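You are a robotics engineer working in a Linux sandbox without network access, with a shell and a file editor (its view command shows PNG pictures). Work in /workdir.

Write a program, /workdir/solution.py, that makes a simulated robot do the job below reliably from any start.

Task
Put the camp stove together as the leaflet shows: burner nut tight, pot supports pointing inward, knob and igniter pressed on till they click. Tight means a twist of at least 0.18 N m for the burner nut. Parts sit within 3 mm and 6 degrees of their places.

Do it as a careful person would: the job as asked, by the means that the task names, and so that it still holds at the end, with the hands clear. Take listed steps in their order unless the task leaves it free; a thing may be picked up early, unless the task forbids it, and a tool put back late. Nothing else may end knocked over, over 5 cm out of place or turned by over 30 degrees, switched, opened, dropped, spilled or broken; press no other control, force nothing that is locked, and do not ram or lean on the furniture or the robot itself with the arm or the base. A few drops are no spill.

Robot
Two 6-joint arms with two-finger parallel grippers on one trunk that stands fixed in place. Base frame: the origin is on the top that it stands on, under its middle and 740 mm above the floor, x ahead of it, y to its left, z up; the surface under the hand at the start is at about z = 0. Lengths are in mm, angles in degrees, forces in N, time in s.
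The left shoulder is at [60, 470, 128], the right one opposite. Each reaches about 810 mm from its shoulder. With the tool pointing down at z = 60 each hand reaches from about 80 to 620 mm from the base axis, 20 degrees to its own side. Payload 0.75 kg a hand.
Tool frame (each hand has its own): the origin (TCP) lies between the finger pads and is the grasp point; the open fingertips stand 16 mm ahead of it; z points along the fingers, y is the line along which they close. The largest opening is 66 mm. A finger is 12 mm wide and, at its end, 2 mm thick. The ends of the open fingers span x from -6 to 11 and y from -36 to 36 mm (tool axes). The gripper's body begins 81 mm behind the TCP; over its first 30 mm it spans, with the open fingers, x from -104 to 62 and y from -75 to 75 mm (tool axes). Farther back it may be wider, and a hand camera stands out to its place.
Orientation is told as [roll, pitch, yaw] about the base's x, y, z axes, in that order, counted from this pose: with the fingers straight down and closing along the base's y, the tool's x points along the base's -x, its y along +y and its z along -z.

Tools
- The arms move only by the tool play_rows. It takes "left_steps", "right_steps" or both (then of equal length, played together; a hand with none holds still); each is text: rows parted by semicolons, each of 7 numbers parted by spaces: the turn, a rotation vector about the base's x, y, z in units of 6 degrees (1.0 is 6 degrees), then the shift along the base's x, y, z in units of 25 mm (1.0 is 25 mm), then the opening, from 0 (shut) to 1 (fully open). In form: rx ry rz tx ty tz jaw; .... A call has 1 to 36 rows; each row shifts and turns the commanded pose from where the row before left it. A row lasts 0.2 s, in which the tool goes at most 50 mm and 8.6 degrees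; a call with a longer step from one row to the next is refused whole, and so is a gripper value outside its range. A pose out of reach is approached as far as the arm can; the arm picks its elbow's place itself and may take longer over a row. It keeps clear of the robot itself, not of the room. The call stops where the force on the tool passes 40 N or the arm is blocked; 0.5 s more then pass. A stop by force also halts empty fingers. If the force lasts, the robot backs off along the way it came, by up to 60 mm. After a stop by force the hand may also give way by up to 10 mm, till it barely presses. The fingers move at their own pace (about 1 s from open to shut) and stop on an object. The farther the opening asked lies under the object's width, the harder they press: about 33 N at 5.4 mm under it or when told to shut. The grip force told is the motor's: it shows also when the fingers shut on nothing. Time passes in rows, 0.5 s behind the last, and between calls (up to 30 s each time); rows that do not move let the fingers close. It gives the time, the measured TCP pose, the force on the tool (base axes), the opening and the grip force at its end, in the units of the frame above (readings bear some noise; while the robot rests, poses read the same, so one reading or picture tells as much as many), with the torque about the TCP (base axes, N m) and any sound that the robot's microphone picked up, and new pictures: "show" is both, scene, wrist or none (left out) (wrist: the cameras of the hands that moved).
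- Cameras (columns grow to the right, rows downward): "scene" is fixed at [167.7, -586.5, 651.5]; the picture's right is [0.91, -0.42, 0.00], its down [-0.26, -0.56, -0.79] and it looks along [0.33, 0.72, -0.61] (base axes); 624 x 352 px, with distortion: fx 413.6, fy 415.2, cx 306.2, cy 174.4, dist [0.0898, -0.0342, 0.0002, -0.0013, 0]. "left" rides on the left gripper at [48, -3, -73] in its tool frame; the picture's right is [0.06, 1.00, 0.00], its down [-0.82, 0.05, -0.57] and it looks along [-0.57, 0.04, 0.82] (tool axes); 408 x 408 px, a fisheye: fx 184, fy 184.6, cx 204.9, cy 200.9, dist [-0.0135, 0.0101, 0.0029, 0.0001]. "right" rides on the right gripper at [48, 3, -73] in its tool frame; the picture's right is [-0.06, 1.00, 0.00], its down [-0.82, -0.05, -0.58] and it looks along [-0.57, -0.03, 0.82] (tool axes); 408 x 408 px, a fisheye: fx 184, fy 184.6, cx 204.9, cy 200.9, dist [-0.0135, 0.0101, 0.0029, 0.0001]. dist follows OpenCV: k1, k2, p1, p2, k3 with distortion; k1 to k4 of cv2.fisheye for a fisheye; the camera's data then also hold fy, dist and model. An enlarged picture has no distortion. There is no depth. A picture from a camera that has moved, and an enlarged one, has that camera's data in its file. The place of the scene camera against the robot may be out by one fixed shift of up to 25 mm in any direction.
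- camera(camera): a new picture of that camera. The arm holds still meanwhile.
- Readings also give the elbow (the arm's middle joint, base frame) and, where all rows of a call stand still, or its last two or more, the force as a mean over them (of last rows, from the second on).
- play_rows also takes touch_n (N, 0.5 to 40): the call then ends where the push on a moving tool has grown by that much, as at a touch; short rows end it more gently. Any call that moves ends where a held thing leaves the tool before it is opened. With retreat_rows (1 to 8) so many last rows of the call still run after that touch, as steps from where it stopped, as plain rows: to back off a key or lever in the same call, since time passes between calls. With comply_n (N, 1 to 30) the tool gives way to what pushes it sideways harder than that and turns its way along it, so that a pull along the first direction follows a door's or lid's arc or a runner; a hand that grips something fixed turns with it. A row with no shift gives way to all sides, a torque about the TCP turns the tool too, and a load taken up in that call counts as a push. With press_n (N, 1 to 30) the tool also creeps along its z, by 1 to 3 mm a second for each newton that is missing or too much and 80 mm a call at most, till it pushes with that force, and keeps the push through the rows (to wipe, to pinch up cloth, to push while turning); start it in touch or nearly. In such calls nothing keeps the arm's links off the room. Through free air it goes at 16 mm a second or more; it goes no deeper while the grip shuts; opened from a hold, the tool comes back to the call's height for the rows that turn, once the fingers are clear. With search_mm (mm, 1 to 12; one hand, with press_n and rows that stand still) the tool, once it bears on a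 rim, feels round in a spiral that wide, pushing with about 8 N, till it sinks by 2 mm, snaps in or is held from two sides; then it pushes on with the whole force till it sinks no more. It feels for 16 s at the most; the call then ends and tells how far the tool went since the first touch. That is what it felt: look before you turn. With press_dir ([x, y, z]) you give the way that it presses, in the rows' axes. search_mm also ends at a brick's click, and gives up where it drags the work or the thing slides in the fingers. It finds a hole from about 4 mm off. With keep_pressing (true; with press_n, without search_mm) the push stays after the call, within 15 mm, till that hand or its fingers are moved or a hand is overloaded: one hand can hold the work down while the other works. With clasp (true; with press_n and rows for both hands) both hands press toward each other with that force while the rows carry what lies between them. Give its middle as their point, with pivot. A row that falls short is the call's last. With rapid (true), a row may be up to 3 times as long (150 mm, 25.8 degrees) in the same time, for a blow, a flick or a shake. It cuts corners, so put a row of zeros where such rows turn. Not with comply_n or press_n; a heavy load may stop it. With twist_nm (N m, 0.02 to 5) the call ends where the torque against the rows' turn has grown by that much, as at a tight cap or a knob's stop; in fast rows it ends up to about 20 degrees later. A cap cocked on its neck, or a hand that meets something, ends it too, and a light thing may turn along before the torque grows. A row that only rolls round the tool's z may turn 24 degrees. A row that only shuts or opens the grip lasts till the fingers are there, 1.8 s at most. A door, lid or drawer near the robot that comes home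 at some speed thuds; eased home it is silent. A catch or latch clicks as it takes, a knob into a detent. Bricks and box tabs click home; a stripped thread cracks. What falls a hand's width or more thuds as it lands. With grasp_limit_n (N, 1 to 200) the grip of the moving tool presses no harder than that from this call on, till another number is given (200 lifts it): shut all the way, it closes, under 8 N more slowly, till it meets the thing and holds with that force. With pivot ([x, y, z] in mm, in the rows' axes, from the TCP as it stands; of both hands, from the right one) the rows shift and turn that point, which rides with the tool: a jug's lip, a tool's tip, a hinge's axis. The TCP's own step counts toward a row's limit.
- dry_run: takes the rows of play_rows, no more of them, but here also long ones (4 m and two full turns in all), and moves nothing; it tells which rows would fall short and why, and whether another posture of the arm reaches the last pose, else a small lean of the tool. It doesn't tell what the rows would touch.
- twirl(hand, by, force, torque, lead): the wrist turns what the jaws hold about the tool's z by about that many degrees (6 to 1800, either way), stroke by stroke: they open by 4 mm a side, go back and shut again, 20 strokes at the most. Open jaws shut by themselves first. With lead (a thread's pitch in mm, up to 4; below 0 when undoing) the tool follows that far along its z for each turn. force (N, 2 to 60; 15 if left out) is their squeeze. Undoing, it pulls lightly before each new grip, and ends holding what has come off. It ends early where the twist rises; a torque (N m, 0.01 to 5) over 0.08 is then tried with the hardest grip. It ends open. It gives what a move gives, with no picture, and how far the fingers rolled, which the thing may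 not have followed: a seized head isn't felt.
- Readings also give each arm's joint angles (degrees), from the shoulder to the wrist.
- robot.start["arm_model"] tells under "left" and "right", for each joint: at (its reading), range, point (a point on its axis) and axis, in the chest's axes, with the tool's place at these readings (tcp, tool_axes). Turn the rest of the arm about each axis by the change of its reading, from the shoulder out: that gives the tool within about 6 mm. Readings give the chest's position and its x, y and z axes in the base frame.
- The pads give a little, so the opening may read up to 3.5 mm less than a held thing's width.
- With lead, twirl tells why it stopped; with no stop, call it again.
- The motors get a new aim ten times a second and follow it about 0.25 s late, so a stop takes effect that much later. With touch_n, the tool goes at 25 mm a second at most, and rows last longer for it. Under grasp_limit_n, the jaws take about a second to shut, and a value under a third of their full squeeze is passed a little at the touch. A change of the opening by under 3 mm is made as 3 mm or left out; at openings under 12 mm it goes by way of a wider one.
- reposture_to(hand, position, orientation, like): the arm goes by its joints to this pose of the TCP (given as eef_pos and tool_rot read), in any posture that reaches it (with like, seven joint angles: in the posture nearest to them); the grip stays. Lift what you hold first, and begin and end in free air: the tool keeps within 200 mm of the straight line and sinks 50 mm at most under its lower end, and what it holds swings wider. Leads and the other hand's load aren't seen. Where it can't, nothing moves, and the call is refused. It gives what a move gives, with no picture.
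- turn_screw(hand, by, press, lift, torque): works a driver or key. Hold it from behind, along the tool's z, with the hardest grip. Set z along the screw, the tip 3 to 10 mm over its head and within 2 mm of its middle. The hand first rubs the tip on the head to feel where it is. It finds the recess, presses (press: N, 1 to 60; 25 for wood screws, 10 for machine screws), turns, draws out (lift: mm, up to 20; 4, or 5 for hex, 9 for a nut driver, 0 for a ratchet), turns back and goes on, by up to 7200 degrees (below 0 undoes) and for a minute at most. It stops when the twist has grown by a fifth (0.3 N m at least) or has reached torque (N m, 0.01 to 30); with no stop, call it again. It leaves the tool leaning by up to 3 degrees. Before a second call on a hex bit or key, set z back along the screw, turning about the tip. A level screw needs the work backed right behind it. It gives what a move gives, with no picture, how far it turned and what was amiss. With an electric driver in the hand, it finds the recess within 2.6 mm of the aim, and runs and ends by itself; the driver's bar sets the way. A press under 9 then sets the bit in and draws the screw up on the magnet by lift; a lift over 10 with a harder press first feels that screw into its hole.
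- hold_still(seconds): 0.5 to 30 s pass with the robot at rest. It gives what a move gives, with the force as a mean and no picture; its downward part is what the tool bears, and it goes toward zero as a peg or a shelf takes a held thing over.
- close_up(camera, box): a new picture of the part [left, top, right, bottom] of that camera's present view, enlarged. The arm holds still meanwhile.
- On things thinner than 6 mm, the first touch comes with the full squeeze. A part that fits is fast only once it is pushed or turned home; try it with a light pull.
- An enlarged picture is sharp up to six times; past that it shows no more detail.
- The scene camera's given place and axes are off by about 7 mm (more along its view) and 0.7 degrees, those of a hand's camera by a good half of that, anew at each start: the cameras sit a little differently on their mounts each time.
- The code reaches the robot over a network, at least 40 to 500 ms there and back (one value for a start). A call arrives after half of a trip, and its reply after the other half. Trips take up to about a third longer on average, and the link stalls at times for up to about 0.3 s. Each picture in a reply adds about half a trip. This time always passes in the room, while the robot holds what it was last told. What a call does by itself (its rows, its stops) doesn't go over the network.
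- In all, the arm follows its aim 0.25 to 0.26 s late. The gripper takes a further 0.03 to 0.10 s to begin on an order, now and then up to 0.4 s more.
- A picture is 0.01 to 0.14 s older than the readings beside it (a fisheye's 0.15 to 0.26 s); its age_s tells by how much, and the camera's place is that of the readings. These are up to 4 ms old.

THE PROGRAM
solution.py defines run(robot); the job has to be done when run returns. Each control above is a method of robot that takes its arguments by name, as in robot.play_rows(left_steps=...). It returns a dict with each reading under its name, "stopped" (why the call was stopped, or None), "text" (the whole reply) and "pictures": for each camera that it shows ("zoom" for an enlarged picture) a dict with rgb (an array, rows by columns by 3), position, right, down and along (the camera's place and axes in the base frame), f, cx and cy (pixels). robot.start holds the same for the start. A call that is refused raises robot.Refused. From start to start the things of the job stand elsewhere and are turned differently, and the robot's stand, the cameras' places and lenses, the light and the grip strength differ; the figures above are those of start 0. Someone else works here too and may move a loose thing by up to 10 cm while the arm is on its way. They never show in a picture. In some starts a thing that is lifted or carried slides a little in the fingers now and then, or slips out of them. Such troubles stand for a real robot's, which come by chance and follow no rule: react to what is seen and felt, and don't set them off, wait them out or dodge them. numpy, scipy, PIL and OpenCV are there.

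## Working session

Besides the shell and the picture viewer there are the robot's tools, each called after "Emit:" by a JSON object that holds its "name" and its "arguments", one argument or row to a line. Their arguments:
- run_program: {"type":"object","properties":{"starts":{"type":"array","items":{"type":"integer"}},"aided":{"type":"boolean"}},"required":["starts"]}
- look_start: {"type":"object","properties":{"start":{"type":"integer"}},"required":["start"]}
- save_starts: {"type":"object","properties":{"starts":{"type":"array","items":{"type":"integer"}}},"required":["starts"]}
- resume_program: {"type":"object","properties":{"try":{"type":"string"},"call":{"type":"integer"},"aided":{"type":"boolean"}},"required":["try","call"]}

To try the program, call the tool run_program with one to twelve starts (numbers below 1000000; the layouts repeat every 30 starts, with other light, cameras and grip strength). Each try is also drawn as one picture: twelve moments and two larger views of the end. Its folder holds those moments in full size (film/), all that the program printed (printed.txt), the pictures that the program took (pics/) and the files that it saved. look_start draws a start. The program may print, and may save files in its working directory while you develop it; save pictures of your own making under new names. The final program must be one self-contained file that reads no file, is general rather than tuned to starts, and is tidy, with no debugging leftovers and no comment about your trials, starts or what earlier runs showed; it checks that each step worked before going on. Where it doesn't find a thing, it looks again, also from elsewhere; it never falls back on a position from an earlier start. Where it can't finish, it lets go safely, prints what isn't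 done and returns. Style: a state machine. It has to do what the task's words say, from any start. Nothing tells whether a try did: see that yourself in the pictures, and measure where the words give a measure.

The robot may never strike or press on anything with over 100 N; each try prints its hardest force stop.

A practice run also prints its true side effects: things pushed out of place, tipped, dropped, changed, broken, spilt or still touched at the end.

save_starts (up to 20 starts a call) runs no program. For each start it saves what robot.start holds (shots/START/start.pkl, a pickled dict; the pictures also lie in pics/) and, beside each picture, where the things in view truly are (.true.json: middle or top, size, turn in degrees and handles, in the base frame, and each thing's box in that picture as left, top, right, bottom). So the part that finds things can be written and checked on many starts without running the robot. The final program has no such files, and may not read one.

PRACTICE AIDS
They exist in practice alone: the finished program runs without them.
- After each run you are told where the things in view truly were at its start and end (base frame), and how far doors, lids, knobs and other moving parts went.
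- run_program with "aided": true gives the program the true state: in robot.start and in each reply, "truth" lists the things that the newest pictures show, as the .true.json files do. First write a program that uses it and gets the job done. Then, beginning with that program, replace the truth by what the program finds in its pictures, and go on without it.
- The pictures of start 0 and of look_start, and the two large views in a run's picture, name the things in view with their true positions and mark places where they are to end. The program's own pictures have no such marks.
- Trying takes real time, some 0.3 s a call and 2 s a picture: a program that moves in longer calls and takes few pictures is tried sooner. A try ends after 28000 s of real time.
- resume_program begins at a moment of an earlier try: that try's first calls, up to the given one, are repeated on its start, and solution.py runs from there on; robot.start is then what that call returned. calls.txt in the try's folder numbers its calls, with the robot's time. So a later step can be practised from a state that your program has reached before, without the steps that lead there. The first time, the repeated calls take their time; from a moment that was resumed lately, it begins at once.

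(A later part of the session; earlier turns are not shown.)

```bash
cd /workdir && grep -v truth runs/017_start0/say.txt | cut -c1-170 | sed -n 1,200p
```

```text
[0 0s] PREPARE
[3 7s]     see fingers 0.99 75 at [277.1 432.3 210.3] off [ 0.1 -0.1 -0.1 -2.2  0.4  7.2]
[4 7s]     see fingers 0.97 74 at [ 277.9 -434.3  222.3] off [-0.2 -0.   0.2 -2.6 -2.7 -3. ]
[4 7s] SURVEY
[6 12s]     seek GREEN 0.9 [472.2  83.8] -120
[7 12s]     see stove base 0.92 243 at [473.1  86.8   7.5] off [ 2.6 -1.5  3.4 -3.  -0.7  7.5]
[7 12s]   missing ['wooden block', 'air collar', 'wind guard', 'burner head', 'flame disc', 'burner nut', 'igniter', 'gas knob'] leaflet None
[7 12s] CALIBRATE
[9 18s]     seek GREEN 0.92 [481.4  74.7] -120
[10 18s]     see stove base 0.89 235 at [482.9  77.9   8.1] off [ 3.3 -1.1  3.1 -3.5 -0.3  8.1]
[10 18s]    cal 0.2 [-0.  -0.2  0.7  0.3  2.9 -0.1 -0.   0.  -0.   0.  -0.  -0. ] [ 465.2   97.1 -116.9]
[12 24s]     see stove base 0.90 236 at [458.3  92.9  -1.1] off [-0.2 -1.5 -0.1  6.9 -4.3 -1.1]
[12 24s]    cal 0.4 [ 0.   0.   0.3  0.6  3.2  3.5  0.   0.1  0.  -0.1  0.   0. ] [ 461.4   92.7 -120.4]
[14 28s]     see stove base 0.89 229 at [461.3  92.5  -0.2] off [ 0.  -0.1 -0.   0.2 -0.  -0.2]
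[14 28s]    cal 0.4 [ 0.   0.1  0.2  0.6  3.3  3.6  0.   0.1  0.  -0.1  0.  -0. ] [ 461.5   92.5 -120.5]
[16 35s]     see stove base 0.89 207 at [461.5  92.4   0.4] off [-0.2  0.   0.   0.1  0.1  0.4]
[16 35s]    cal 0.6 [ 0.   0.1  0.2  0.6  3.1  3.6  0.1  0.1  0.  -0.2  0.1 -0. ] [ 462.1   92.  -120.6]
[18 45s]     see stove base 0.96 243 at [462.2  92.5   0.2] off [-0.1  0.  -0.  -0.5 -0.2  0.2]
[18 45s]    cal 0.5 [ 0.   0.1  0.2  0.6  3.1  3.7  0.   0.1  0.  -0.3  0.2  0. ] [ 462.2   92.1 -120.6]
[21 59s]     seek GREEN 0.83 [463.7  83.7] -130
[22 59s]     see stove base 0.90 225 at [467.9  89.6   0.6] off [-4.3  0.2  5.3 -7.2 -0.6  0.6]
[22 59s]    cal 0.2 [ 2.4 -0.   0.2 -3.5  0.1 -2.2  0.  -0.  -0.   0.   0.  -0. ] [ 462.5   92.2 -120.5]
[24 65s]     see stove base 0.84 189 at [462.1  92.3  -0.4] off [-0.1 -0.1  0.1  0.2 -0.4 -0.4]
[24 65s]    cal 0.5 [ 2.3  0.2 -0.1 -3.4  0.1 -2.5  0.1  0.  -0.  -0.   0.  -0. ] [ 463.7   93.3 -120.4]
[26 69s]     see stove base 0.74 195 at [461.5  95.5  -0.7] off [-0.4 -0.1  0.4 -0.8 -3.  -0.7]
[26 69s]    cal 0.8 [ 1.8  0.5 -0.6 -2.9 -0.  -3.5  0.2  0.1 -0.  -0.2  0.1 -0. ] [ 466.2   94.9 -119.9]
[28 75s]     see stove base 0.80 184 at [465.5  95.6  -0.3] off [-0.2  0.1  0.1 -0.3 -0.9 -0.3]
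[28 75s]    cal 0.7 [ 1.8  0.6 -0.6 -3.  -0.1 -3.5  0.1  0.2 -0.1 -0.2  0.2 -0. ] [ 466.5   95.  -119.9]
[30 85s]     see stove base 0.91 229 at [465.9  94.9  -0.2] off [-0.1  0.2  0.   0.4 -0.5 -0.2]
[30 85s]    cal 0.7 [ 1.8  0.5 -0.6 -3.   0.  -3.5  0.1  0.1 -0.1 -0.1  0.4 -0. ] [ 466.2   94.5 -119.9]
[30 85s] SURVEY
[32 91s]     seek GREY 0.84 [ 390.7 -197. ] 95
[33 91s]     see pot support 0.91 81 at [ 360.5 -240.9    8.2] off [-0.4 -0.4 -1.3 -2.9 -1.3  2.2]
[33 91s]     seek BRASS 1.0 [222.7  29. ] 0
[34 91s]     see air collar 0.73 73 at [224.2  30.6   0.7] off [ 0.1  0.2 -0.   1.5  1.6  0.7]
[34 91s]     see burner nut 0.50 48 at [225.8  38.  -11.1] off [  0.5  -0.5   0.    3.1   9.1 -11.1]
[34 91s]     seek GREY 0.27 [  84.7 -389. ] 0
[34 91s]     seek COPPER 0.85 [488.7 -63. ] 0
[35 91s]     see burner head 0.75 93 at [501.  -59.8  -1.1] off [ 0.3 -0.4  0.  12.3  3.2 -1.1]
[35 91s]     seek BRASS 0.3 [ 10.7 -37. ] 0
[35 91s]     seek DARK 0.76 [ 296.7 -145. ] -30
[36 91s]     see igniter 0.73 112 at [ 285.9 -136.5    9.4] off [ 2.7 -0.2  0.   0.6  2.   3. ]
[36 91s]     see igniter 0.15 23 at [ 289.2 -147.4   15.4] off [-2.9 -0.   0.  -5.4 -0.4  8.7]
[36 91s]     see igniter 0.17 27 at [ 298.8 -157.    12.6] off [ 7.3 -0.5 -0.  -2.6 -7.8  7.2]
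[36 91s]     see igniter 0.12 20 at [ 302.  -157.7   13.6] off [ 3.4  0.2 -0.  -3.6 -1.9  2.9]
[36 91s]     see igniter 0.38 64 at [ 320.8 -158.9    8.3] off [  2.8   0.2   0.    1.7  -0.  -11.3]
[36 91s]     see igniter 0.15 26 at [ 324.8 -138.5    6.2] off [-13.7  -0.3   0.    3.8   1.  -12.4]
[36 91s]     see igniter 0.17 34 at [ 313.1 -127.4    8.8] off [-3.7 -0.6 -0.   1.2  5.5 -7. ]
[36 91s]     see igniter 0.16 25 at [ 297.2 -129.3    4.4] off [-12.    0.5  -0.    5.6   4.6   1.5]
[36 91s]     seek RED 0.3 [ 14.7 -39. ] 0
[38 101s]     seek GREY 0.51 [ 635.  -121.1] 0
[39 101s]     see wind guard 0.19 35 at [ 630.  -115.7    6. ] off [-0.6 -0.  -0.  -5.   5.4  6. ]
[39 101s]     seek DARK 0.48 [635.  -69.1] 0
[40 101s]     see flame disc 0.19 24 at [646.5 -63.   -2.3] off [ 0.6  0.2 -0.  11.5  6.1 -2.3]
[40 101s]     seek BRASS 0.3 [347.  116.9] 0
[40 101s]     seek RED 0.36 [617.  -83.1] 0
[42 105s]     seek GREY 0.66 [692.8  -6.1] 0
[43 105s]     see wind guard 0.07 9 at [687.7  -3.3  -1. ] off [-0.2 -0.1 -0.  -5.1  2.8 -1. ]
[43 105s]     seek DARK 0.59 [696.8 -52.1] 0
[44 105s]     see flame disc 0.21 26 at [702.9 -53.    0.5] off [ 0.6  0.5 -0.   6.2 -0.9  0.5]
[44 105s]     seek BRASS 0.3 [382.8 105.9] 0
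[44 105s]     seek RED 0.42 [620.8 -82.1] 0
[45 105s]     see gas knob 0.25 31 at [633.8 -70.6  -3.5] off [-0.1 -0.1  0.  13.  11.5 -3.5]
[47 111s]     seek GREY 0.65 [ 588.3 -600.8] 0
[48 111s]     see wind guard 0.11 19 at [ 587.6 -605.6    1.3] off [ 0.2  0.  -0.  -0.7 -4.8  1.3]
[48 111s]     seek DARK 0.51 [ 490.3 -606.8] 0
[49 111s]     see flame disc 0.19 23 at [ 485.  -617.8   -2.2] off [  0.    0.2  -0.   -5.3 -11.   -2.2]
[49 111s]     seek BRASS 0.3 [ 398.3 -600.8] 0
[49 111s]     seek RED 0.51 [ 692.3 -442.8] 0
[50 111s]     see gas knob 0.20 24 at [ 703.3 -455.8    3.4] off [ -0.1   0.7   0.   10.9 -13.    3.4]
[52 116s]     seek GREY 0.4 [ 404.1 -607.9] 0
[52 116s]     seek DARK 0.42 [ 264.1 -611.9] 0
[52 116s]     seek BRASS 0.3 [ 254.1 -607.9] 0
[52 116s]     seek RED 0.3 [ 254.1 -607.9] 0
[54 120s]     seek GREY 0.3 [  27.7 -417.7] 0
[54 120s]     seek DARK 0.33 [ 197.7 -615.7] 0
[54 120s]     seek BRASS 0.3 [   9.7 -409.7] 0
[54 120s]     seek RED 0.3 [  13.7 -401.7] 0
[57 127s]     seek GREY 0.3 [388.2 151.7] 0
[57 127s]     seek DARK 0.98 [194.2 299.7] 0
[58 127s]     see flame disc 0.74 92 at [194.4 303.4  -1. ] off [ 0.4  0.2  0.   0.2  3.7 -1. ]
[58 127s]     seek BRASS 0.48 [522.2 321.7] 0
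[59 127s]     see air collar 0.41 22 at [525.8 330.1  -0.5] off [-0.  -0.2  0.   3.6  8.4 -0.5]
[59 127s]     see burner nut 0.79 42 at [523.1 329.3   2.4] off [ 0.2 -0.4 -0.   0.9  7.6  2.4]
[59 127s]     seek RED 0.3 [22.2 29.7] 0
[61 132s]     seek GREY 0.94 [286.9 288.8] 0
[62 132s]     see wind guard 0.76 143 at [287.2 288.5  -0.6] off [ 0.2 -0.1  0.   0.3 -0.3 -0.6]
[62 132s]     seek RED 0.92 [672.9 218.8] 0
[63 132s]     see gas knob 0.39 46 at [688.6 220.6  -1.1] off [ 0.2  1.  -0.  15.7  1.8 -1.1]
[65 136s]     seek RED 0.95 [465.7 344.7] 0
[66 136s]     see gas knob 0.87 110 at [471.8 355.   -1.7] off [ 0.3  0.3 -0.   6.  10.3 -1.7]
[72 146s]   missing [] leaflet [624.  54.   0.]
[72 146s] PLAN LIFT air collar seat left t10 [225.  29.  22.] q[97. -1. 45. -3.] c0.0 -> left t10 [467.  93.  44.] q[69. -0. 60. -7.] c0.1
[72 146s] GRIP
[74 156s]     see air collar 0.88 88 at [223.3  31.4  -0.9] off [ 0.1  0.1 -0.  -0.9  0.8 -0.9]
[76 160s]     see air collar 0.88 87 at [222.9  31.5  -0.7] off [-0.2  0.1 -0.  -0.4  0.1 -0.7]
[77 163s]    settle [ 0.1  0.  -0.3]
[78 165s]    jaw 0 F [-0.9  2.8  2.8] tw -0.071 w 22.4
[78 165s] LIFT
[81 171s]     see air collar 0.87 53 at [223.6  29.5 120.7] off [ 0.3 -0.1  0.   0.5  0.2  0.7]
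[81 171s] APPROACH
[83 174s]     see stove base 0.96 176 at [465.4  94.2  -0.3] off [-0.   0.  -0.   0.6 -0.6 -0.3]
[84 174s]     see air collar 0.98 59 at [465.8  96.9 120. ] off [ 0.   0.1 -0.   0.   0.  -0.1]
[85 178s] ALIGN
[86 178s]     see stove base 0.95 139 at [465.5  94.3  -0.6] off [-0.1  0.1 -0.  -0.1  0.  -0.6]
[87 178s]     see air collar 0.98 59 at [463.   91.7  93.6] off [ 0.  0. -0. -0.  0.  0.]
[87 178s] TAP
[88 181s]    settle [ 0.8  0.2 -0.3]
[89 183s]    touch [-0.1  0.1  0.  -0.5 -0.3 58.7] F [-3.4  2.7  0.5] tw -0.028 w 22.4
[90 185s]    touch [-0.1  0.2 -0.  -0.6  0.3 56. ] F [-2.3  1.8  0.4] tw 0.019 w 22.4
[90 185s] LOWER
[91 189s]    touch [-0.   0.1 -0.1  0.1 -0.4  0.7] F [ 1.  -0.9  0.8] tw 0.004 w 22.4
[92 192s]    press 3 [-0.1 -0.1 -0.1 -0.1 -0.5 -0.8] F [0.5 0.2 4.9] tw -0.027 w 22.4
[93 192s]     see air collar 0.95 29 at [464.9  94.6  20.6] off [ 0.1  0.5  0.  -0.3  0.   0.2]
[96 198s] CHECK
[98 200s]     see stove base 0.95 201 at [465.7  94.3  -0.1] off [-0.1  0.   0.  -0.1  0.2 -0.1]
[99 200s]     see air collar 0.87 55 at [465.5  94.6  20.4] off [-0.7 -0.   0.  -0.1 -0.4 -1.4]
[99 200s] PLAN DRAG stove base table left t10 [467.  93.  77.] q[65. -0. 65. -7.] c0.0 -> left t10 [251. -11.  77.] q[ 77.   5.  62. -36.] c0.0
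[99 200s] GRIP
[101 212s]     see stove base 0.95 205 at [465.5  94.3  -0. ] off [-0.1  0.   0.   0.1 -0.2 -0. ]
[103 216s]     see stove base 0.95 149 at [465.6  94.3  -0.5] off [-0.   0.  -0.  -0.   0.1 -0.5]
[111 231s]    settle [-0.5  0.5 -1.2]
[112 232s]    jaw 0 F [ 2.3 -2.5 -1.7] tw -0.022 w 8.7
[112 232s] DRAG
[113 238s]    <play_rows> stopped in row 22 (left hand): the held thing left the tool; the commanded pose is now the measured one stopped in row 22 (left hand): the held 
[113 238s]    touch [139.2 -90.   61. ] F [-2.3  2.9 -1.3] tw -0.049 w 0.0
[117 244s]     see stove base 0.09 16 at [314.8  18.4   0.5] off [ 0.  -0.1  6.7  3.2 -3.1  0.5]
[117 244s] !!! drag: the stove base is not seen where it was
[117 244s] RECOVER
[120 249s] SURVEY
[122 252s]     seek GREEN 0.41 [339.5  85.6] 10
[126 260s]     seek GREEN 0.73 [367.7  38.3] -150
[127 260s]     see stove base 0.96 214 at [372.3  38.6   0.3] off [-0.   0.   2.  -4.1  2.   0.3]
[127 260s]   missing [] leaflet [624.  54.   0.]
[127 260s] PLAN LIFT wind guard seat left t0 [290. 286.  19.] q[130.  -1.  44.  -2.] c0.0 -> left t0 [374.  36.  59.] q[60. -1. 76.  0.] c0.0
[127 260s] GRIP
[129 274s]     see wind guard 0.89 158 at [287.9 288.3  -0.4] off [-0.3 -0.3  0.   0.7 -0.3 -0.4]
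[131 277s]     see wind guard 0.83 146 at [287.3 288.   -0.6] off [-0.1 -0.2  0.  -0.6 -0.3 -0.6]
[133 282s]    settle [ 0.1  0.3 -0.8]
[134 283s]    jaw 0 F [-1.6  1.2  1.6] tw -0.021 w 56.4
[134 283s] LIFT
[137 289s]     see wind guard 0.84 123 at [289.1 287.1 120.1] off [ 0.1 -0.2 -0.   0.6  0.1  0.1]
[137 289s] APPROACH
[139 293s]     see stove base 0.91 116 at [371.6  38.1  -0. ] off [ 0.2 -0.  -0.1  0.9  0.1 -0. ]
[140 293s]     see wind guard 0.81 118 at [373.   38.3 113.4] off [ 0.  -0.3  0.   0.2 -0.  -0.2]
[141 298s] ALIGN
[142 298s]     see stove base 0.91 108 at [371.6  38.1  -0.2] off [ 0.2 -0.  -0.  -0.   0.  -0.2]
[143 298s]     see wind guard 0.80 116 at [372.1  41.   84.2] off [-0.  -0.2  0.   0.1  0.  -0.1]
[143 298s] TAP
[146 304s]    settle [ 0.1 -0.9  1.1]
[147 306s]    touch [-0.1 -0.2  0.1  0.3 -0.6 44.6] F [ 1.8 -3.3  2.6] tw 0.040 w 56.4
[148 308s] TAP
[151 313s]    settle [-0.1  0.   0. ]
[152 315s]    touch [-0.  -0.1  0.1 -0.1 -0.  41.8] F [ 0.9 -2.3  1.7] tw -0.030 w 56.4
[153 316s]    touch [-0.  -0.1  0.  -0.3 -0.  38.1] F [ 2.  -2.3  2. ] tw -0.020 w 56.4
[153 316s] LOWER
[154 320s]    touch [-0.1 -0.4 -0.   0.3 -0.6  1.4] F [ 0.3 -1.   2.1] tw 0.000 w 56.4
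[155 322s]    press 3 [-0.1 -0.4 -0.   0.1 -0.5 -1.2] F [ 0.5 -1.6  2. ] tw -0.000 w 56.4
[156 322s]     see wind guard 0.82 108 at [371.3  38.4  38.8] off [ 0.1 -0.2 -0.   0.   0.   0.1]
[159 329s] CHECK
[161 331s]     see stove base 0.91 203 at [371.7  38.   -0. ] off [ 0.1  0.   0.1 -0.   0.1 -0. ]
[162 331s]     see wind guard 0.90 156 at [371.6  38.4  39.1] off [ 0.6  0.1 -0.  -0.2 -0.3 -0.9]
[162 331s] PLAN LIFT burner head seat right t20 [501. -60.  31.] q[65.  2. 53.  7.] c0.0 -> right t20 [371.  38.  74.] q[64.  0. 58. 12.] c0.0
[162 331s] GRIP
[165 348s]     see burner head 0.81 98 at [499.1 -59.2  -1.3] off [ 0.1  0.2  0.  -1.9  0.7 -1.3]
[167 352s]     see burner head 0.80 97 at [499.3 -59.4  -1.4] off [-0.1  0.3  0.   0.2 -0.2 -1.4]
[170 358s]    settle [-0.5 -0.2 -1.1]
[171 360s]    jaw 0 F [ 0.3 -0.5 -0.2] tw 0.041 w 36.4
[171 360s] LIFT
[174 366s]     see burner head 0.92 89 at [501.6 -57.1 121.4] off [ 0.1 -0.2 -0.   0.3  0.3  0.5]
[174 366s] APPROACH
[176 369s]     see stove base 0.90 190 at [372.2  37.5  -0.2] off [ 0.1 -0.1  0.  -0.2  0.7 -0.2]
[177 369s]     see burner head 0.91 87 at [371.4  39.9 113.3] off [-0.1  0.1  0.  -0.1  0.   0.1]
[178 373s] ALIGN
[179 373s]     see stove base 0.89 190 at [372.2  37.3  -0.3] off [ 0.2 -0.1  0.   0.1  0.1 -0.3]
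[180 373s]     see burner head 0.90 87 at [373.3  35.3  88.3] off [-0.  0. -0. -0. -0. -0.]
[180 373s] TAP
[182 378s]    settle [-0.8  0.3  0.5]
[183 380s]    touch [-0.4 -0.3 -0.3  0.1 -0.9 38. ] F [5.4 8.5 0.7] tw 0.020 w 36.4
[184 382s]    touch [-0.1 -0.3 -0.2 -0.2 -0.1 35.6] F [5.3 6.7 1. ] tw 0.043 w 36.4
[184 382s] LOWER
[185 385s]    touch [ 0.2 -1.5 -0.   0.4  0.6 11.4] F [2.5 1.7 2.1] tw 0.002 w 36.4
[186 387s]    press 3 [ 0.1 -0.5 -0.1 -2.2  0.2 11.1] F [-0.7 -0.1 -0.3] tw -0.017 w 35.5
[187 390s]    press 8 [ 0.3 -0.2 -0.1 -3.3  0.3  9.9] F [5.7 9.1 5.1] tw 0.036 w 35.5
[188 390s]     see burner head 0.94 49 at [371.3  36.4  52.3] off [ 0.2 -0.   0.   2.   0.1 -0.1]
[191 396s] CHECK
[193 398s]     see stove base 0.91 239 at [371.5  36.2  -0.2] off [ 0.1 -0.1 -0.5  1.2  0.6 -0.2]
[194 398s]     see burner head 0.66 49 at [372.   36.2  42.8] off [ 0.   1.3  0.  -0.4  0.4 -0.1]
[194 398s] PLAN LIFT flame disc seat left t0 [197. 301.  18.] q[146.  -1.  41.  -5.] c0.9 -> left t0 [373.  33.  84.] q[57. -1. 80.  1.] c0.0
[194 398s] GRIP
[197 412s]     see flame disc 0.83 98 at [195.  302.5   0.8] off [ 0.3  0.2 -0.   0.6 -0.8  0.8]
[199 416s]     see flame disc 0.81 95 at [194.5 302.3   0. ] off [ 0.4  0.4 -0.  -0.4 -0.2  0. ]
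[201 420s]    settle [-0.5  0.7 -1.1]
[202 422s]    jaw 0 F [-1.1  0.7 -0.6] tw -0.049 w 44.2
[202 422s] LIFT
[205 428s]     see flame disc 0.79 80 at [196.4 301.4 119.7] off [-0.1 -0.  -0.   0.6  0.2 -0.1]
[205 428s] APPROACH
[207 433s]     see stove base 0.92 117 at [371.1  36.9   0. ] off [ 0.2 -0.   0.  -0.  -0.8  0. ]
[208 433s]     see flame disc 0.77 77 at [372.1  37.7 110.4] off [-0.1 -0.1 -0.  -0.   0.   0.1]
[209 438s] ALIGN
```

```bash
cd /workdir && grep -v truth runs/017_start0/say.txt | cut -c1-150 | sed -n 200,480p
```

```text
[209 438s] ALIGN
[210 438s]     see stove base 0.90 111 at [371.  37.   0.] off [ 0.  -0.  -0.   0.  -0.1  0. ]
[211 438s]     see flame disc 0.74 74 at [370.5  37.   85. ] off [-0.1  0.2 -0.  -0.  -0.   0.1]
[211 438s] TAP
[213 444s]    settle [ 0.4  0.6 -1. ]
[214 446s]    touch [ 0.1 -0.1 -0.1 -0.5  0.2 15.6] F [ 3.6 -5.4  0.8] tw 0.009 w 44.2
[215 447s]    touch [-0.1 -0.2  0.1 -0.1 -0.3 14.1] F [ 2.3 -1.9  0.9] tw -0.050 w 44.2
[215 447s] LOWER
[216 449s]    touch [ 0.1 -0.5 -0.   0.  -0.5  3.2] F [ 1.4 -1.9  1.4] tw -0.000 w 44.2
[217 452s]    press 3 [ 0.1 -0.5 -0.1  0.2 -0.5  0.6] F [ 2.5 -4.6  2.9] tw -0.011 w 44.2
[218 452s]     see flame disc 0.76 69 at [370.6  37.2  66.3] off [-0.1 -0.7 -0.   0.1 -0.  -0.1]
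[221 459s] CHECK
[223 461s]     see stove base 0.92 206 at [371.1  36.8  -0.1] off [ 0.1  0.   0.   0.   0.3 -0.1]
[224 461s]     see flame disc 0.84 89 at [371.1  37.3  65.2] off [-0.8 -0.2 -0.  -0.3 -0.3 -0.7]
[224 461s] PLAN DRAG stove base table left t10 [372.  35.  94.] q[71. -1. 65.  1.] c0.0 -> left t10 [296. -26.  94.] q[ 65.   1.  67. -10.] c0.0
[224 461s] GRIP
[226 474s]     see stove base 0.94 201 at [371.   36.9   0.2] off [-0.   0.   0.   0.  -0.2  0.2]
[228 477s]     see stove base 0.94 155 at [370.9  36.9  -0.1] off [ 0.  -0.  -0.   0.1 -0.  -0.1]
[232 485s]    settle [0.9 0.  0.7]
[233 487s]    jaw 0 F [-5.5  7.1 -0.1] tw 0.015 w 7.1
[233 487s] DRAG
[234 492s]    touch [117.3  13.5  79.2] F [ 0.9 11.3  1.5] tw -0.158 w 7.1
[238 497s]     see stove base 0.90 174 at [277.5 -33.1   0.4] off [  0.1  -0.1 -24.1  -0.1  -1.3   0.4]
[238 497s] PLAN LIFT burner nut seat left t0 [526. 328.  18.] q[82. -1. 62. -0.] c0.3 -> left t0 [275. -36.  93.] q[49. -1. 85. 62.] c0.1
[238 497s] GRIP
[240 513s]     see burner nut 0.93 87 at [526.2 330.8  -2.3] off [ 0.2  0.2 -0.   3.   1.5 -2.3]
[242 517s]     see burner nut 0.80 75 at [525.7 330.4  -2.1] off [-0.1  0.   0.  -0.5 -0.5 -2.1]
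[245 523s]    settle [ 0.  -0.5  0.1]
[246 525s]    jaw 0 F [-0.8  0.1  0.2] tw 0.050 w 24.7
[246 525s] LIFT
[249 531s]     see burner nut 0.88 56 at [530.2 329.6 123. ] off [ 0.2 -0.3 -0.   0.1  0.1  1.2]
[249 531s] APPROACH
[251 538s]     see stove base 0.93 191 at [277.8 -33.2   0.2] off [ 0.2 -0.   0.  -0.2  0.1  0.2]
[252 538s]     see burner nut 0.87 55 at [277.1 -33.  120.1] off [ 0.   0.1  0.  -0.   0.   0.1]
[253 542s] ALIGN
[254 542s]     see stove base 0.92 212 at [277.9 -32.9   0.2] off [ 0.1  0.  -0.  -0.2 -0.2  0.2]
[255 542s]     see burner nut 0.86 54 at [280.1 -28.9  89.9] off [ 0.2 -0.1 -0.   0.   0.  -0. ]
[255 542s] TAP
[256 545s]    settle [ 0.2  0.1 -0.1]
[257 547s]    touch [ 0.2 -0.2 -0.3  0.6 -0.3  7.2] F [  4.5 -12.    5.9] tw 0.020 w 24.1
[258 549s]    touch [ 0.1 -0.1 -0.2  0.4 -0.9  8. ] F [-3.7  9.1 -3.6] tw -0.010 w 24.1
[258 549s] LOWER
[259 551s]    press 3 [ 0.2 -0.2 -0.2  0.5 -0.9  7. ] F [ 3.7 -9.4 10.4] tw 0.010 w 24.1
[260 551s]     see burner nut 0.90 57 at [277.2 -32.2  82.4] off [-0.1 -0.1 -0.   0.9 -0.  -0.1]
[263 557s] PLAN RUN_DOWN burner nut seat right t0 [278. -33. 101.] q[  74.    3.   78. -150.] c0.0 -> -
[263 557s] GRIP
[267 584s]     see stove base 0.95 241 at [278.6 -33.4  -0. ] off [-0.   0.1 -0.1 -0.6  0.6 -0. ]
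[268 584s]     see burner nut 0.80 75 at [278.3 -33.6  82.1] off [ 0.3 -0.  -0.   0.1  0.1  0.8]
[270 588s]     see stove base 0.94 223 at [278.7 -33.6   0. ] off [-0.   0.1  0.  -0.1  0.2  0. ]
[271 588s]     see burner nut 0.83 77 at [278.4 -33.6  82.1] off [ 0.3 -0.  -0.   0.1 -0.1 -0.1]
[274 594s]    settle [0.7 0.3 0.8]
[275 596s]    jaw 0 F [-4.2 -7.9 -0.2] tw -0.011 w 24.8
[275 596s] RUN_DOWN
[276 598s]    press 5 [-3.9 -2.3 86.3] F [ 0.9  1.7 10.2] tw 0.010 w 24.8
[277 603s]    roll 150 at 149.1 [ 0.7 -4.6 84.5] F [ 3.6  6.8 12.7] tw 0.043 w 24.8
[277 603s] REWIND
[281 610s]     see stove base 0.93 189 at [278.3 -33.7   0.2] off [ 0.   0.1 -0.   0.4  0.   0.2]
[282 610s]     see burner nut 0.81 75 at [278.2 -34.   81.1] off [ 0.2  0.1  0.   0.1  0.3 -1. ]
[284 615s]    settle [0.3 0.2 0.2]
[285 617s]    jaw 0 F [ 4.8  7.6 -0.4] tw 0.010 w 23.8
[285 617s] RUN_DOWN
[286 619s]    press 5 [-2.9 -1.9 85.2] F [ 5.2  7.7 10.7] tw 0.040 w 23.8
[287 624s]    roll 150 at 148.7 [ 0.6 -3.4 83.9] F [5.5 8.  9.5] tw 0.068 w 24.0
[287 624s] REWIND
[291 631s]     see stove base 0.93 193 at [277.3 -35.    0.1] off [0.  0.  0.9 1.1 1.2 0.1]
[292 631s]     see burner nut 0.83 78 at [277.2 -35.5  80.1] off [ 0.4  0.2  0.   0.1  0.4 -1. ]
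[293 634s]    settle [-0.7  0.5  1.1]
[294 636s]    jaw 0 F [ 4.3  8.9 -0.7] tw 0.040 w 24.7
[294 636s] RUN_DOWN
[295 638s]    press 5 [-2.6 -1.6 84.9] F [ 4.5  6.5 11.7] tw 0.029 w 24.7
[296 646s]    roll 150 at 148.4 [ 0.2 -4.4 83.5] F [4.7 8.6 7.4] tw 0.020 w 23.8
[296 646s] REWIND
[300 653s]     see stove base 0.93 192 at [277.1 -35.6  -0. ] off [ 0.   0.1  0.3  0.3  0.5 -0. ]
[301 653s]     see burner nut 0.78 73 at [276.8 -35.9  78.7] off [-0.  -0.1 -0.   0.3  0.3 -1.3]
[304 659s]    settle [-0.6 -0.2 -0. ]
[305 661s]    jaw 0 F [3.7 9.  0.1] tw 0.019 w 24.7
[305 661s] RUN_DOWN
[306 663s]    press 5 [-2.2 -1.2 82.4] F [-1.3 -1.9  3.8] tw -0.029 w 24.7
[307 670s]    roll 150 at 148.7 [ 0.6 -2.6 80.8] F [2.7 6.2 6.6] tw 0.070 w 24.7
[307 670s] REWIND
[311 677s]     see stove base 0.89 181 at [276.4 -37.   -0.3] off [ 0.1  0.1  0.4  0.8  1.3 -0.3]
[312 677s]     see burner nut 0.79 74 at [276.2 -37.2  77.7] off [ 0.1  0.   0.   0.2  0.2 -1.1]
[314 682s]    settle [-0.4  0.6  0.1]
[315 684s]    jaw 0 F [5.9 8.8 0.1] tw 0.030 w 24.8
[315 684s] RUN_DOWN
[316 686s]    press 5 [-2.8 -1.4 81.6] F [0.2 0.3 5.3] tw 0.010 w 24.8
[317 694s]    roll 150 at 148.9 [ 0.5 -3.6 80. ] F [5.  9.5 7.2] tw 0.016 w 25.0
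[317 694s] REWIND
[321 701s]     see stove base 0.93 192 at [275.8 -38.    0.2] off [0.1 0.1 0.6 0.8 0.9 0.2]
[322 701s]     see burner nut 0.80 76 at [275.7 -38.2  77. ] off [ 0.1  0.  -0.   0.1  0.2 -0.7]
[324 706s]    settle [-0.5 -0.8 -1.2]
[325 707s]    jaw 0 F [1.2 1.4 2.4] tw 0.050 w 24.5
[325 707s] RUN_DOWN
[326 710s]    press 5 [-2.1 -0.8 79.4] F [2.  3.7 7.1] tw 0.050 w 24.5
[327 719s]    roll 150 at 148.5 [ 0.6 -2.7 77.3] F [ 5.   9.5 10.2] tw 0.053 w 24.0
[327 719s] REWIND
[331 726s]     see stove base 0.93 192 at [275.7 -38.7   0.1] off [ 0.1  0.1 -0.1  0.2  0.7  0.1]
[332 726s]     see burner nut 0.81 77 at [275.5 -39.   75.8] off [ 0.5  0.1 -0.   0.3  0.3 -1.2]
[335 732s]    settle [0.1 0.8 1.2]
[336 734s]    jaw 0 F [ 3.   5.6 -1.2] tw 0.040 w 24.5
[336 734s] RUN_DOWN
[337 736s]    press 5 [-3.4 -1.9 81. ] F [3.4 7.3 6.3] tw 0.021 w 24.5
[338 748s]    roll 150 at 149.1 [ 0.1 -5.1 79.5] F [ 5.3 11.7  9.2] tw 0.104 w 24.0
[338 748s] REWIND
[342 755s]     see stove base 0.88 182 at [274.6 -40.4  -0.2] off [ 0.1  0.1  0.7  1.3  1.5 -0.2]
[343 755s]     see burner nut 0.80 60 at [274.6 -40.6  74.8] off [ 0.1  0.2 -0.   0.   0.2 -1.1]
[344 758s]    settle [ 0.  -0.9 -0.4]
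[345 760s]    jaw 0 F [5.  8.1 0.3] tw 0.019 w 24.7
[345 760s] RUN_DOWN
[346 762s]    press 5 [-2.  -1.2 78. ] F [2.6 4.5 9.4] tw -0.001 w 24.7
[347 767s]    <play_rows> stopped in row 9 (right hand): the torque grew by the amount asked; the commanded pose is now the measured one stopped in ro
[347 767s]    roll 150 at -63.7 [-1.2  2.5 78.1] F [-0.4  1.5  1.4] tw -0.121 w 24.7
[347 767s] REWIND
[351 772s]     see stove base 0.93 210 at [274.6 -40.3   0. ] off [ 0.   0.1 -0.   0.  -0.1  0. ]
[352 772s]     see burner nut 0.76 57 at [274.3 -40.8  74.3] off [ 0.4 -0.3 -0.   0.4  0.4 -0.5]
[355 778s]    settle [-0.2  0.3  0.3]
[356 780s]    jaw 0 F [5.4 8.4 0.2] tw 0.011 w 24.7
[356 780s] TIGHTEN
[357 782s]    press 11 [ 0.5  0.2 80.1] F [ 3.4  4.7 12.5] tw 0.062 w 24.7
[358 784s]    roll -147 at -147.3 [ 0.5  0.2 80. ] F [ 0.5  0.6 10.6] tw 0.119 w 24.7
[359 785s]    roll -142 at -142.3 [ 0.5  0.3 80. ] F [ 3.8  5.5 11.7] tw 0.210 w 24.7
[360 787s]    roll -139 at -139.5 [ 0.5  0.3 80. ] F [ 2.9  3.1 10.9] tw 0.268 w 24.7
[361 788s]    roll -137 at -138.0 [ 0.5  0.3 80. ] F [ 2.7  3.2 12.5] tw 0.300 w 24.7
[365 794s]     see stove base 0.96 214 at [274.6 -40.6   0.5] off [-0.   0.1  0.   0.   0.3  0.5]
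[365 794s] CHECK
[367 801s]     see stove base 0.96 223 at [274.3 -40.6   0.3] off [ 0.1  0.1 -0.   0.3 -0.   0.3]
[368 801s]     see burner nut 0.75 56 at [274.1 -40.   74.3] off [-1.6  0.  -0.  -0.1 -0.5 -0.3]
[368 801s] PLAN DRAG burner nut table right t0 [275. -37.  92.] q[77.  3. 76. -3.] c0.6 -> right t0 [191.  -7.  92.] q[78.  3. 76.  8.] c0.0
[368 801s] GRIP
[370 815s]     see stove base 0.96 224 at [274.4 -41.    0.4] off [ 0.1  0.  -0.  -0.1  0.3  0.4]
[371 815s]     see burner nut 0.69 52 at [274.2 -40.4  74.8] off [-0.9 -0.1 -0.   0.1 -0.4  0.4]
[373 819s]     see stove base 0.95 213 at [274.6 -40.7   0.3] off [ 0.1 -0.   0.  -0.2 -0.2  0.3]
[374 819s]     see burner nut 0.77 58 at [274.5 -40.3  74.4] off [-0.3  0.   0.  -0.  -0.3 -0.3]
[376 824s]    settle [ 0.4 -0.1 -0.4]
[377 826s]    jaw 0 F [0.3 0.4 6.8] tw 0.050 w 24.0
[377 826s] DRAG
[378 831s]    touch [ 89.7 -48.7  75.7] F [  4.4 -12.9   0.2] tw 0.029 w 24.1
[382 836s]     see stove base 0.97 183 at [178.3  -8.8   0.3] off [  0.1   0.2 -27.9   0.8  -0.2   0.3]
[382 836s] PLAN LIFT pot support seat right t0 [ 360. -237.   48.] q[110.   3.  58. -52.] c0.0 -> right t0 [204. -59.  66.] q[ 94.   3.  66. -43.] c0.
[382 836s] GRIP
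[384 842s]     see pot support 0.79 96 at [ 362.6 -241.5    6.5] off [-0.1  0.1  0.3  0.7  2.1  0.5]
[386 846s]     see pot support 0.80 97 at [ 362.9 -241.2    6.5] off [ 0.2  0.1  0.1 -0.2  0.3  0.5]
[389 854s]    settle [-0.3 -0.4 -0.6]
[390 856s]    jaw 0 F [0.7 0.8 0.1] tw 0.010 w 3.7
[390 856s] LIFT
[393 862s]     see pot support 0.64 80 at [ 364.5 -239.7  120. ] off [ 0.2 -0.4 -0.  -0.2 -0.  -0.5]
[393 862s] APPROACH
[395 867s]     see stove base 0.80 120 at [178.5  -8.7   0.2] off [-0.1  0.1 -0.1 -0.1 -0.2  0.2]
[396 867s]     see pot support 0.83 104 at [206.2 -61.  120.1] off [-0.1 -0.1 -0.2  0.4 -0.2  0.3]
[397 871s] ALIGN
[398 871s]     see stove base 0.68 36 at [178.6  -8.5   0.5] off [-0.2 -0.1  0.  -0.  -0.2  0.5]
[399 871s]     see pot support 0.79 99 at [207.2 -63.9  49.7] off [-0.1 -0.   0.3 -0.1 -0.  -0.1]
[399 871s] TAP
[400 875s]    settle [0.3 0.  0.7]
[401 877s]    touch [ 0.1  0.2 -0.3 -0.6 -0.2 11.9] F [0.3 2.1 2.8] tw -0.003 w 3.7
[402 880s]    touch [ 0.1  0.2 -0.2 -0.6 -0.5  7.8] F [-0.3  2.6  2.4] tw 0.048 w 3.7
[402 880s] LOWER
[403 881s]    touch [ 0.1  0.2 -0.2 -0.6 -0.4 -0.2] F [0.5 0.5 9.5] tw -0.003 w 3.7
[404 884s]    press 3 [ 0.1  0.3 -0.1 -0.7 -0.4 -0.2] F [ 1.3  3.1 13.2] tw -0.013 w 3.7
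[405 884s]     see pot support 0.76 95 at [205.8 -61.4  24.2] off [-0.2  0.1  0.  -0.4 -0.1 -0.1]
[408 892s] CHECK
[410 894s]     see stove base 0.84 139 at [178.5  -9.    0.5] off [ 0.   0.2  0.  -0.1  0.5  0.5]
[411 894s]     see pot support 0.83 100 at [205.8 -61.8  24.8] off [ 0.2 -0.2  0.1 -0.5  0.3  0.1]
[411 894s] PLAN LIFT pot support seat right t0 [ 428. -233.   48.] q[ 95.   3.  63. -58.] c0.0 -> right t0 [128. -35.  66.] q[93.  3. 67. 58.] c0.0
[411 894s] GRIP
[413 900s]     see pot support 0.81 98 at [ 427.1 -237.2    6.4] off [-0.2 -0.1 -0.   0.5 -0.7  0.4]
[415 903s]     see pot support 0.73 89 at [ 427.5 -236.9    6. ] off [ 0.1  0.1  0.  -0.2  0.4  0. ]
[418 912s]    settle [ 0.2 -0.1 -1.1]
[419 913s]    jaw 0 F [3.3 1.7 1.2] tw 0.001 w 3.7
[419 913s] LIFT
[422 919s]     see pot support 0.85 106 at [ 429.5 -235.7  120.4] off [ 0.4 -0.5  0.  -0.1 -0.1 -0.1]
[422 919s] APPROACH
[424 925s]     see stove base 0.81 116 at [178.3  -8.5   0.5] off [ 0.1  0.   0.   0.4 -0.4  0.5]
[425 925s]     see pot support 0.84 104 at [125.9 -36.8 132.9] off [-0.2  0.1 -0.   0.1 -0.2  0.1]
[426 929s] ALIGN
[427 929s]     see stove base 0.64 35 at [177.4  -9.   -0.6] off [-0.1  0.2  0.   0.7  0.7 -0.6]
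[428 929s]     see pot support 0.78 97 at [124.7 -37.5  41.2] off [-0.1 -0.7  0.1  1.9 -0.3  0.8]
[428 929s] TAP
[429 933s]    settle [-0.6  0.3 -2.1]
[430 935s]    touch [-0.2  0.2  0.1  0.3 -0.5 14.6] F [0.1 2.7 1.8] tw 0.043 w 3.7
[431 937s] TAP
[432 939s]    settle [ 0.3  0.4 -0.1]
[433 941s]    touch [-0.2  0.4  0.3 -1.2  0.1 17.5] F [-0.7  0.3 12.2] tw 0.006 w 3.7
[434 942s] TAP
[436 945s]    settle [-0.3 -0.2 -0.4]
[437 947s]    touch [-0.4  0.1  0.3  0.7 -0.6 14.3] F [-0.3  2.3  2.6] tw 0.002 w 3.7
[438 949s] ALIGN
[439 949s]     see stove base 0.63 33 at [177.   -9.2  -0.5] off [-0.1  0.2 -0.1  0.3  0.3 -0.5]
[440 949s]     see pot support 0.78 97 at [124.3 -37.3  41.2] off [ 0.   0.3 -0.3 -1.   0.2 -0.4]
[440 949s] TAP
[441 954s]    settle [0.4 0.4 1.7]
[442 956s]    touch [-0.2  0.2 -0.  -1.  -0.8 14.1] F [-0.3  1.4  2.5] tw 0.012 w 3.7
[443 958s] TAP
[444 959s]    settle [-0.1 -0.7  0.7]
[445 961s]    touch [-0.4  0.3  0.  -1.  -0.9 16.3] F [-0.3  0.7  2.9] tw 0.033 w 3.7
[446 963s] TAP
[446 963s]    settle [0.4 0.1 0.5]
[447 965s]    touch [-0.4  0.4  0.  -1.4 -1.3 16.6] F [ 0.4 -0.2  4.2] tw -0.007 w 3.7
[448 967s] ALIGN
[449 967s]     see stove base 0.60 31 at [176.7  -9.   -0.4] off [-0.1  0.1  0.1  0.4 -0.1 -0.4]
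[450 967s]     see pot support 0.82 102 at [124.2 -35.5  42.3] off [ 0.2  0.3  0.1 -1.   0.2 -0.5]
[450 967s] TAP
[451 970s]    settle [-0.8  0.2  0.8]
[452 972s]    touch [-0.5  0.3  0.  -1.4 -0.4 15.6] F [-0.2  2.2  3.9] tw 0.022 w 3.7
[453 974s] TAP
[454 975s]    settle [ 0.1 -0.1  0.3]
[455 977s]    touch [-0.4  0.3  0.1 -1.3 -1.  16.3] F [1.1 0.7 7.4] tw 0.001 w 3.7
[456 979s] TAP
[456 979s]    settle [-0.4  0.2 -0.8]
[457 981s]    touch [-0.4  0.2  0.   0.3 -1.4 16.7] F [-0.5  2.3  7.8] tw -0.010 w 3.7
[458 983s] ALIGN
[459 983s]     see stove base 0.61 30 at [177.   -9.3  -0.3] off [-0.1  0.1  0.1 -0.3  0.2 -0.3]
[460 983s]     see pot support 0.82 102 at [123.  -36.9  43.1] off [ 0.1 -0.  -0.1 -0.   0.1 -0. ]
[460 983s] TAP
[463 989s]    settle [ 1.  -0.3  0. ]
[464 991s]    touch [-0.5  0.5 -0.3 -1.7 -0.1 14.2] F [0.4 2.5 3.1] tw 0.031 w 3.7
[465 993s] TAP
[466 994s]    settle [-0.2 -0.1  0.2]
[467 997s]    touch [-0.2  0.4  0.2 -1.2 -1.1 15.7] F [-0.4  0.4  5.9] tw 0.011 w 3.7
[468 998s] TAP
[468 998s]    settle [0.4 0.2 0.3]
[469 1000s]    touch [-0.5  0.3 -0.2 -1.3 -1.  15.5] F [0.5 1.5 4.4] tw 0.012 w 3.7
[470 1002s] ALIGN
[471 1002s]     see stove base 0.62 32 at [176.9  -9.2  -0.6] off [-0.1  0.1 -0.1  0.   0.  -0.6]
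[472 1002s]     see pot support 0.81 101 at [123.  -36.7  43.1] off [-0.2 -0.2  0.1  0.6 -0.2  0.3]
[472 1002s] TAP
[472 1002s]    settle [-0.6  0.   0.7]
[473 1006s]    touch [-0.6  0.3  0.  -0.7 -1.3 16.3] F [1.2 0.5 4.7] tw 0.000 w 3.7
[474 1008s] TAP
[474 1008s]    settle [0.1 0.2 1.3]
[475 1010s]    touch [-0.5  0.4  0.  -1.1 -0.9 16.1] F [1.9 3.7 9.7] tw 0.021 w 3.7
[476 1012s] TAP
[476 1012s]    settle [ 0.3 -0.6  0.2]
[477 1014s]    touch [-0.5  0.4  0.  -1.  -0.9 16. ] F [1.6 0.2 5.5] tw 0.040 w 3.7
[478 1015s] ALIGN
[479 1015s]     see stove base 0.63 31 at [176.8  -9.   -0.4] off [-0.1  0.1  0.1  0.2 -0.2 -0.4]
[480 1015s]     see pot support 0.81 101 at [123.  -36.5  42.6] off [ 0.1  0.1 -0.  -0.1  0.1 -0. ]
[480 1015s] TAP
[480 1015s] !!! tap: the pot support does not go in
[480 1015s] RECOVER
[483 1024s] PLAN LIFT pot support seat right t0 [126. -33. 163.] q[81.  3. 83. 58.] c0.0 -> right t0 [227.  17.  65.] q[  69.    3.   76. -133.] c0.2
[483 1024s] LIFT
[485 1026s]     see pot support 0.82 102 at [123.  -34.5 122.2] off [-0.1  0.2  0.  -0.3 -0.  -0.1]
[485 1026s] APPROACH
[487 1034s]     see stove base 0.85 148 at [178.5  -8.8  -0.2] off [-0.  -0.1  0.  -1.5 -0.8 -0.2]
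[488 1034s]     see pot support 0.81 100 at [230.4  17.3 118.3] off [ 0.1 -0.2 -0.2 -0.   0.1 -0.1]
[489 1038s] ALIGN
[490 1038s]     see stove base 0.76 80 at [178.5  -8.8  -0.3] off [-0.   0.1  0.  -0.   0.  -0.3]
[491 1038s]     see pot support 0.87 109 at [231.5  17.8  49.2] off [ 0.   0.   0.3 -0.   0.   0. ]
[491 1038s] TAP
[493 1043s]    settle [-0.1 -0.2 -2.2]
[494 1045s]    touch [ 0.3  0.1 -0.1 -0.3  0.8 15.4] F [2.2 4.8 9.2] tw -0.021 w 3.7
[495 1046s] TAP
[495 1046s]    settle [-0.3  0.3  1.8]
[496 1049s]    touch [ 0.  -0.4  0.1  0.2  1.1 15.9] F [ 0.3  2.7 10.5] tw 0.021 w 3.7
[497 1050s] TAP
[497 1050s]    settle [-0.7 -0.  -1.1]
[498 1052s]    touch [ 0.2 -0.3  0.2  0.4  1.3 15.9] F [0.5 2.7 8.8] tw -0.010 w 3.7
[499 1054s] ALIGN
[500 1054s]     see stove base 0.77 73 at [178.3  -8.6  -0.3] off [-0.1  0.1 -0.   0.3 -0.1 -0.3]
[501 1054s]     see pot support 0.85 105 at [231.6  19.7  41.3] off [-0.1  0.  -0.2 -0.1  0.  -0.1]
[501 1054s] TAP
[501 1054s]    settle [-0.4  0.2 -1.5]
[502 1058s]    touch [-0.  -0.3 -0.3  1.2 -0.3 16.3] F [2.5 5.1 8.2] tw -0.019 w 3.7
[503 1059s] TAP
[503 1059s]    settle [0.1 0.1 1.4]
[504 1062s]    touch [-0.  -0.2  0.2 -0.2  0.4 15.3] F [1.2 3.4 7.9] tw 0.011 w 3.7
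[505 1063s] TAP
[505 1063s]    settle [-0.2 -0.3 -1.3]
[506 1065s]    touch [ 0.2 -0.2 -0.3  0.4  0.7 17. ] F [0.5 1.3 3. ] tw -0.000 w 3.7
[507 1067s] ALIGN
[508 1067s]     see stove base 0.78 76 at [178.5  -8.5  -0.4] off [-0.1  0.1  0.  -0.2 -0.1 -0.4]
[509 1067s]     see pot support 0.84 105 at [232.   19.   43.5] off [-0.1 -0.1  0.1  0.2 -0.1  0.1]
[509 1067s] TAP
[509 1067s]    settle [-0.3 -0.6  1.1]
[510 1070s]    touch [ 0.3 -0.4 -0.2  1.3  1.3 16.1] F [1.5 5.1 7.1] tw 0.010 w 3.7
[511 1072s] TAP
[511 1072s]    settle [ 0.4  0.4 -0.9]
[512 1074s]    touch [ 0.2 -0.2 -0.1  0.6  0.1 16.8] F [1.4 3.7 2. ] tw 0.009 w 3.7
[513 1076s] TAP
[516 1080s]    settle [-0.5 -0.   2.7]
```

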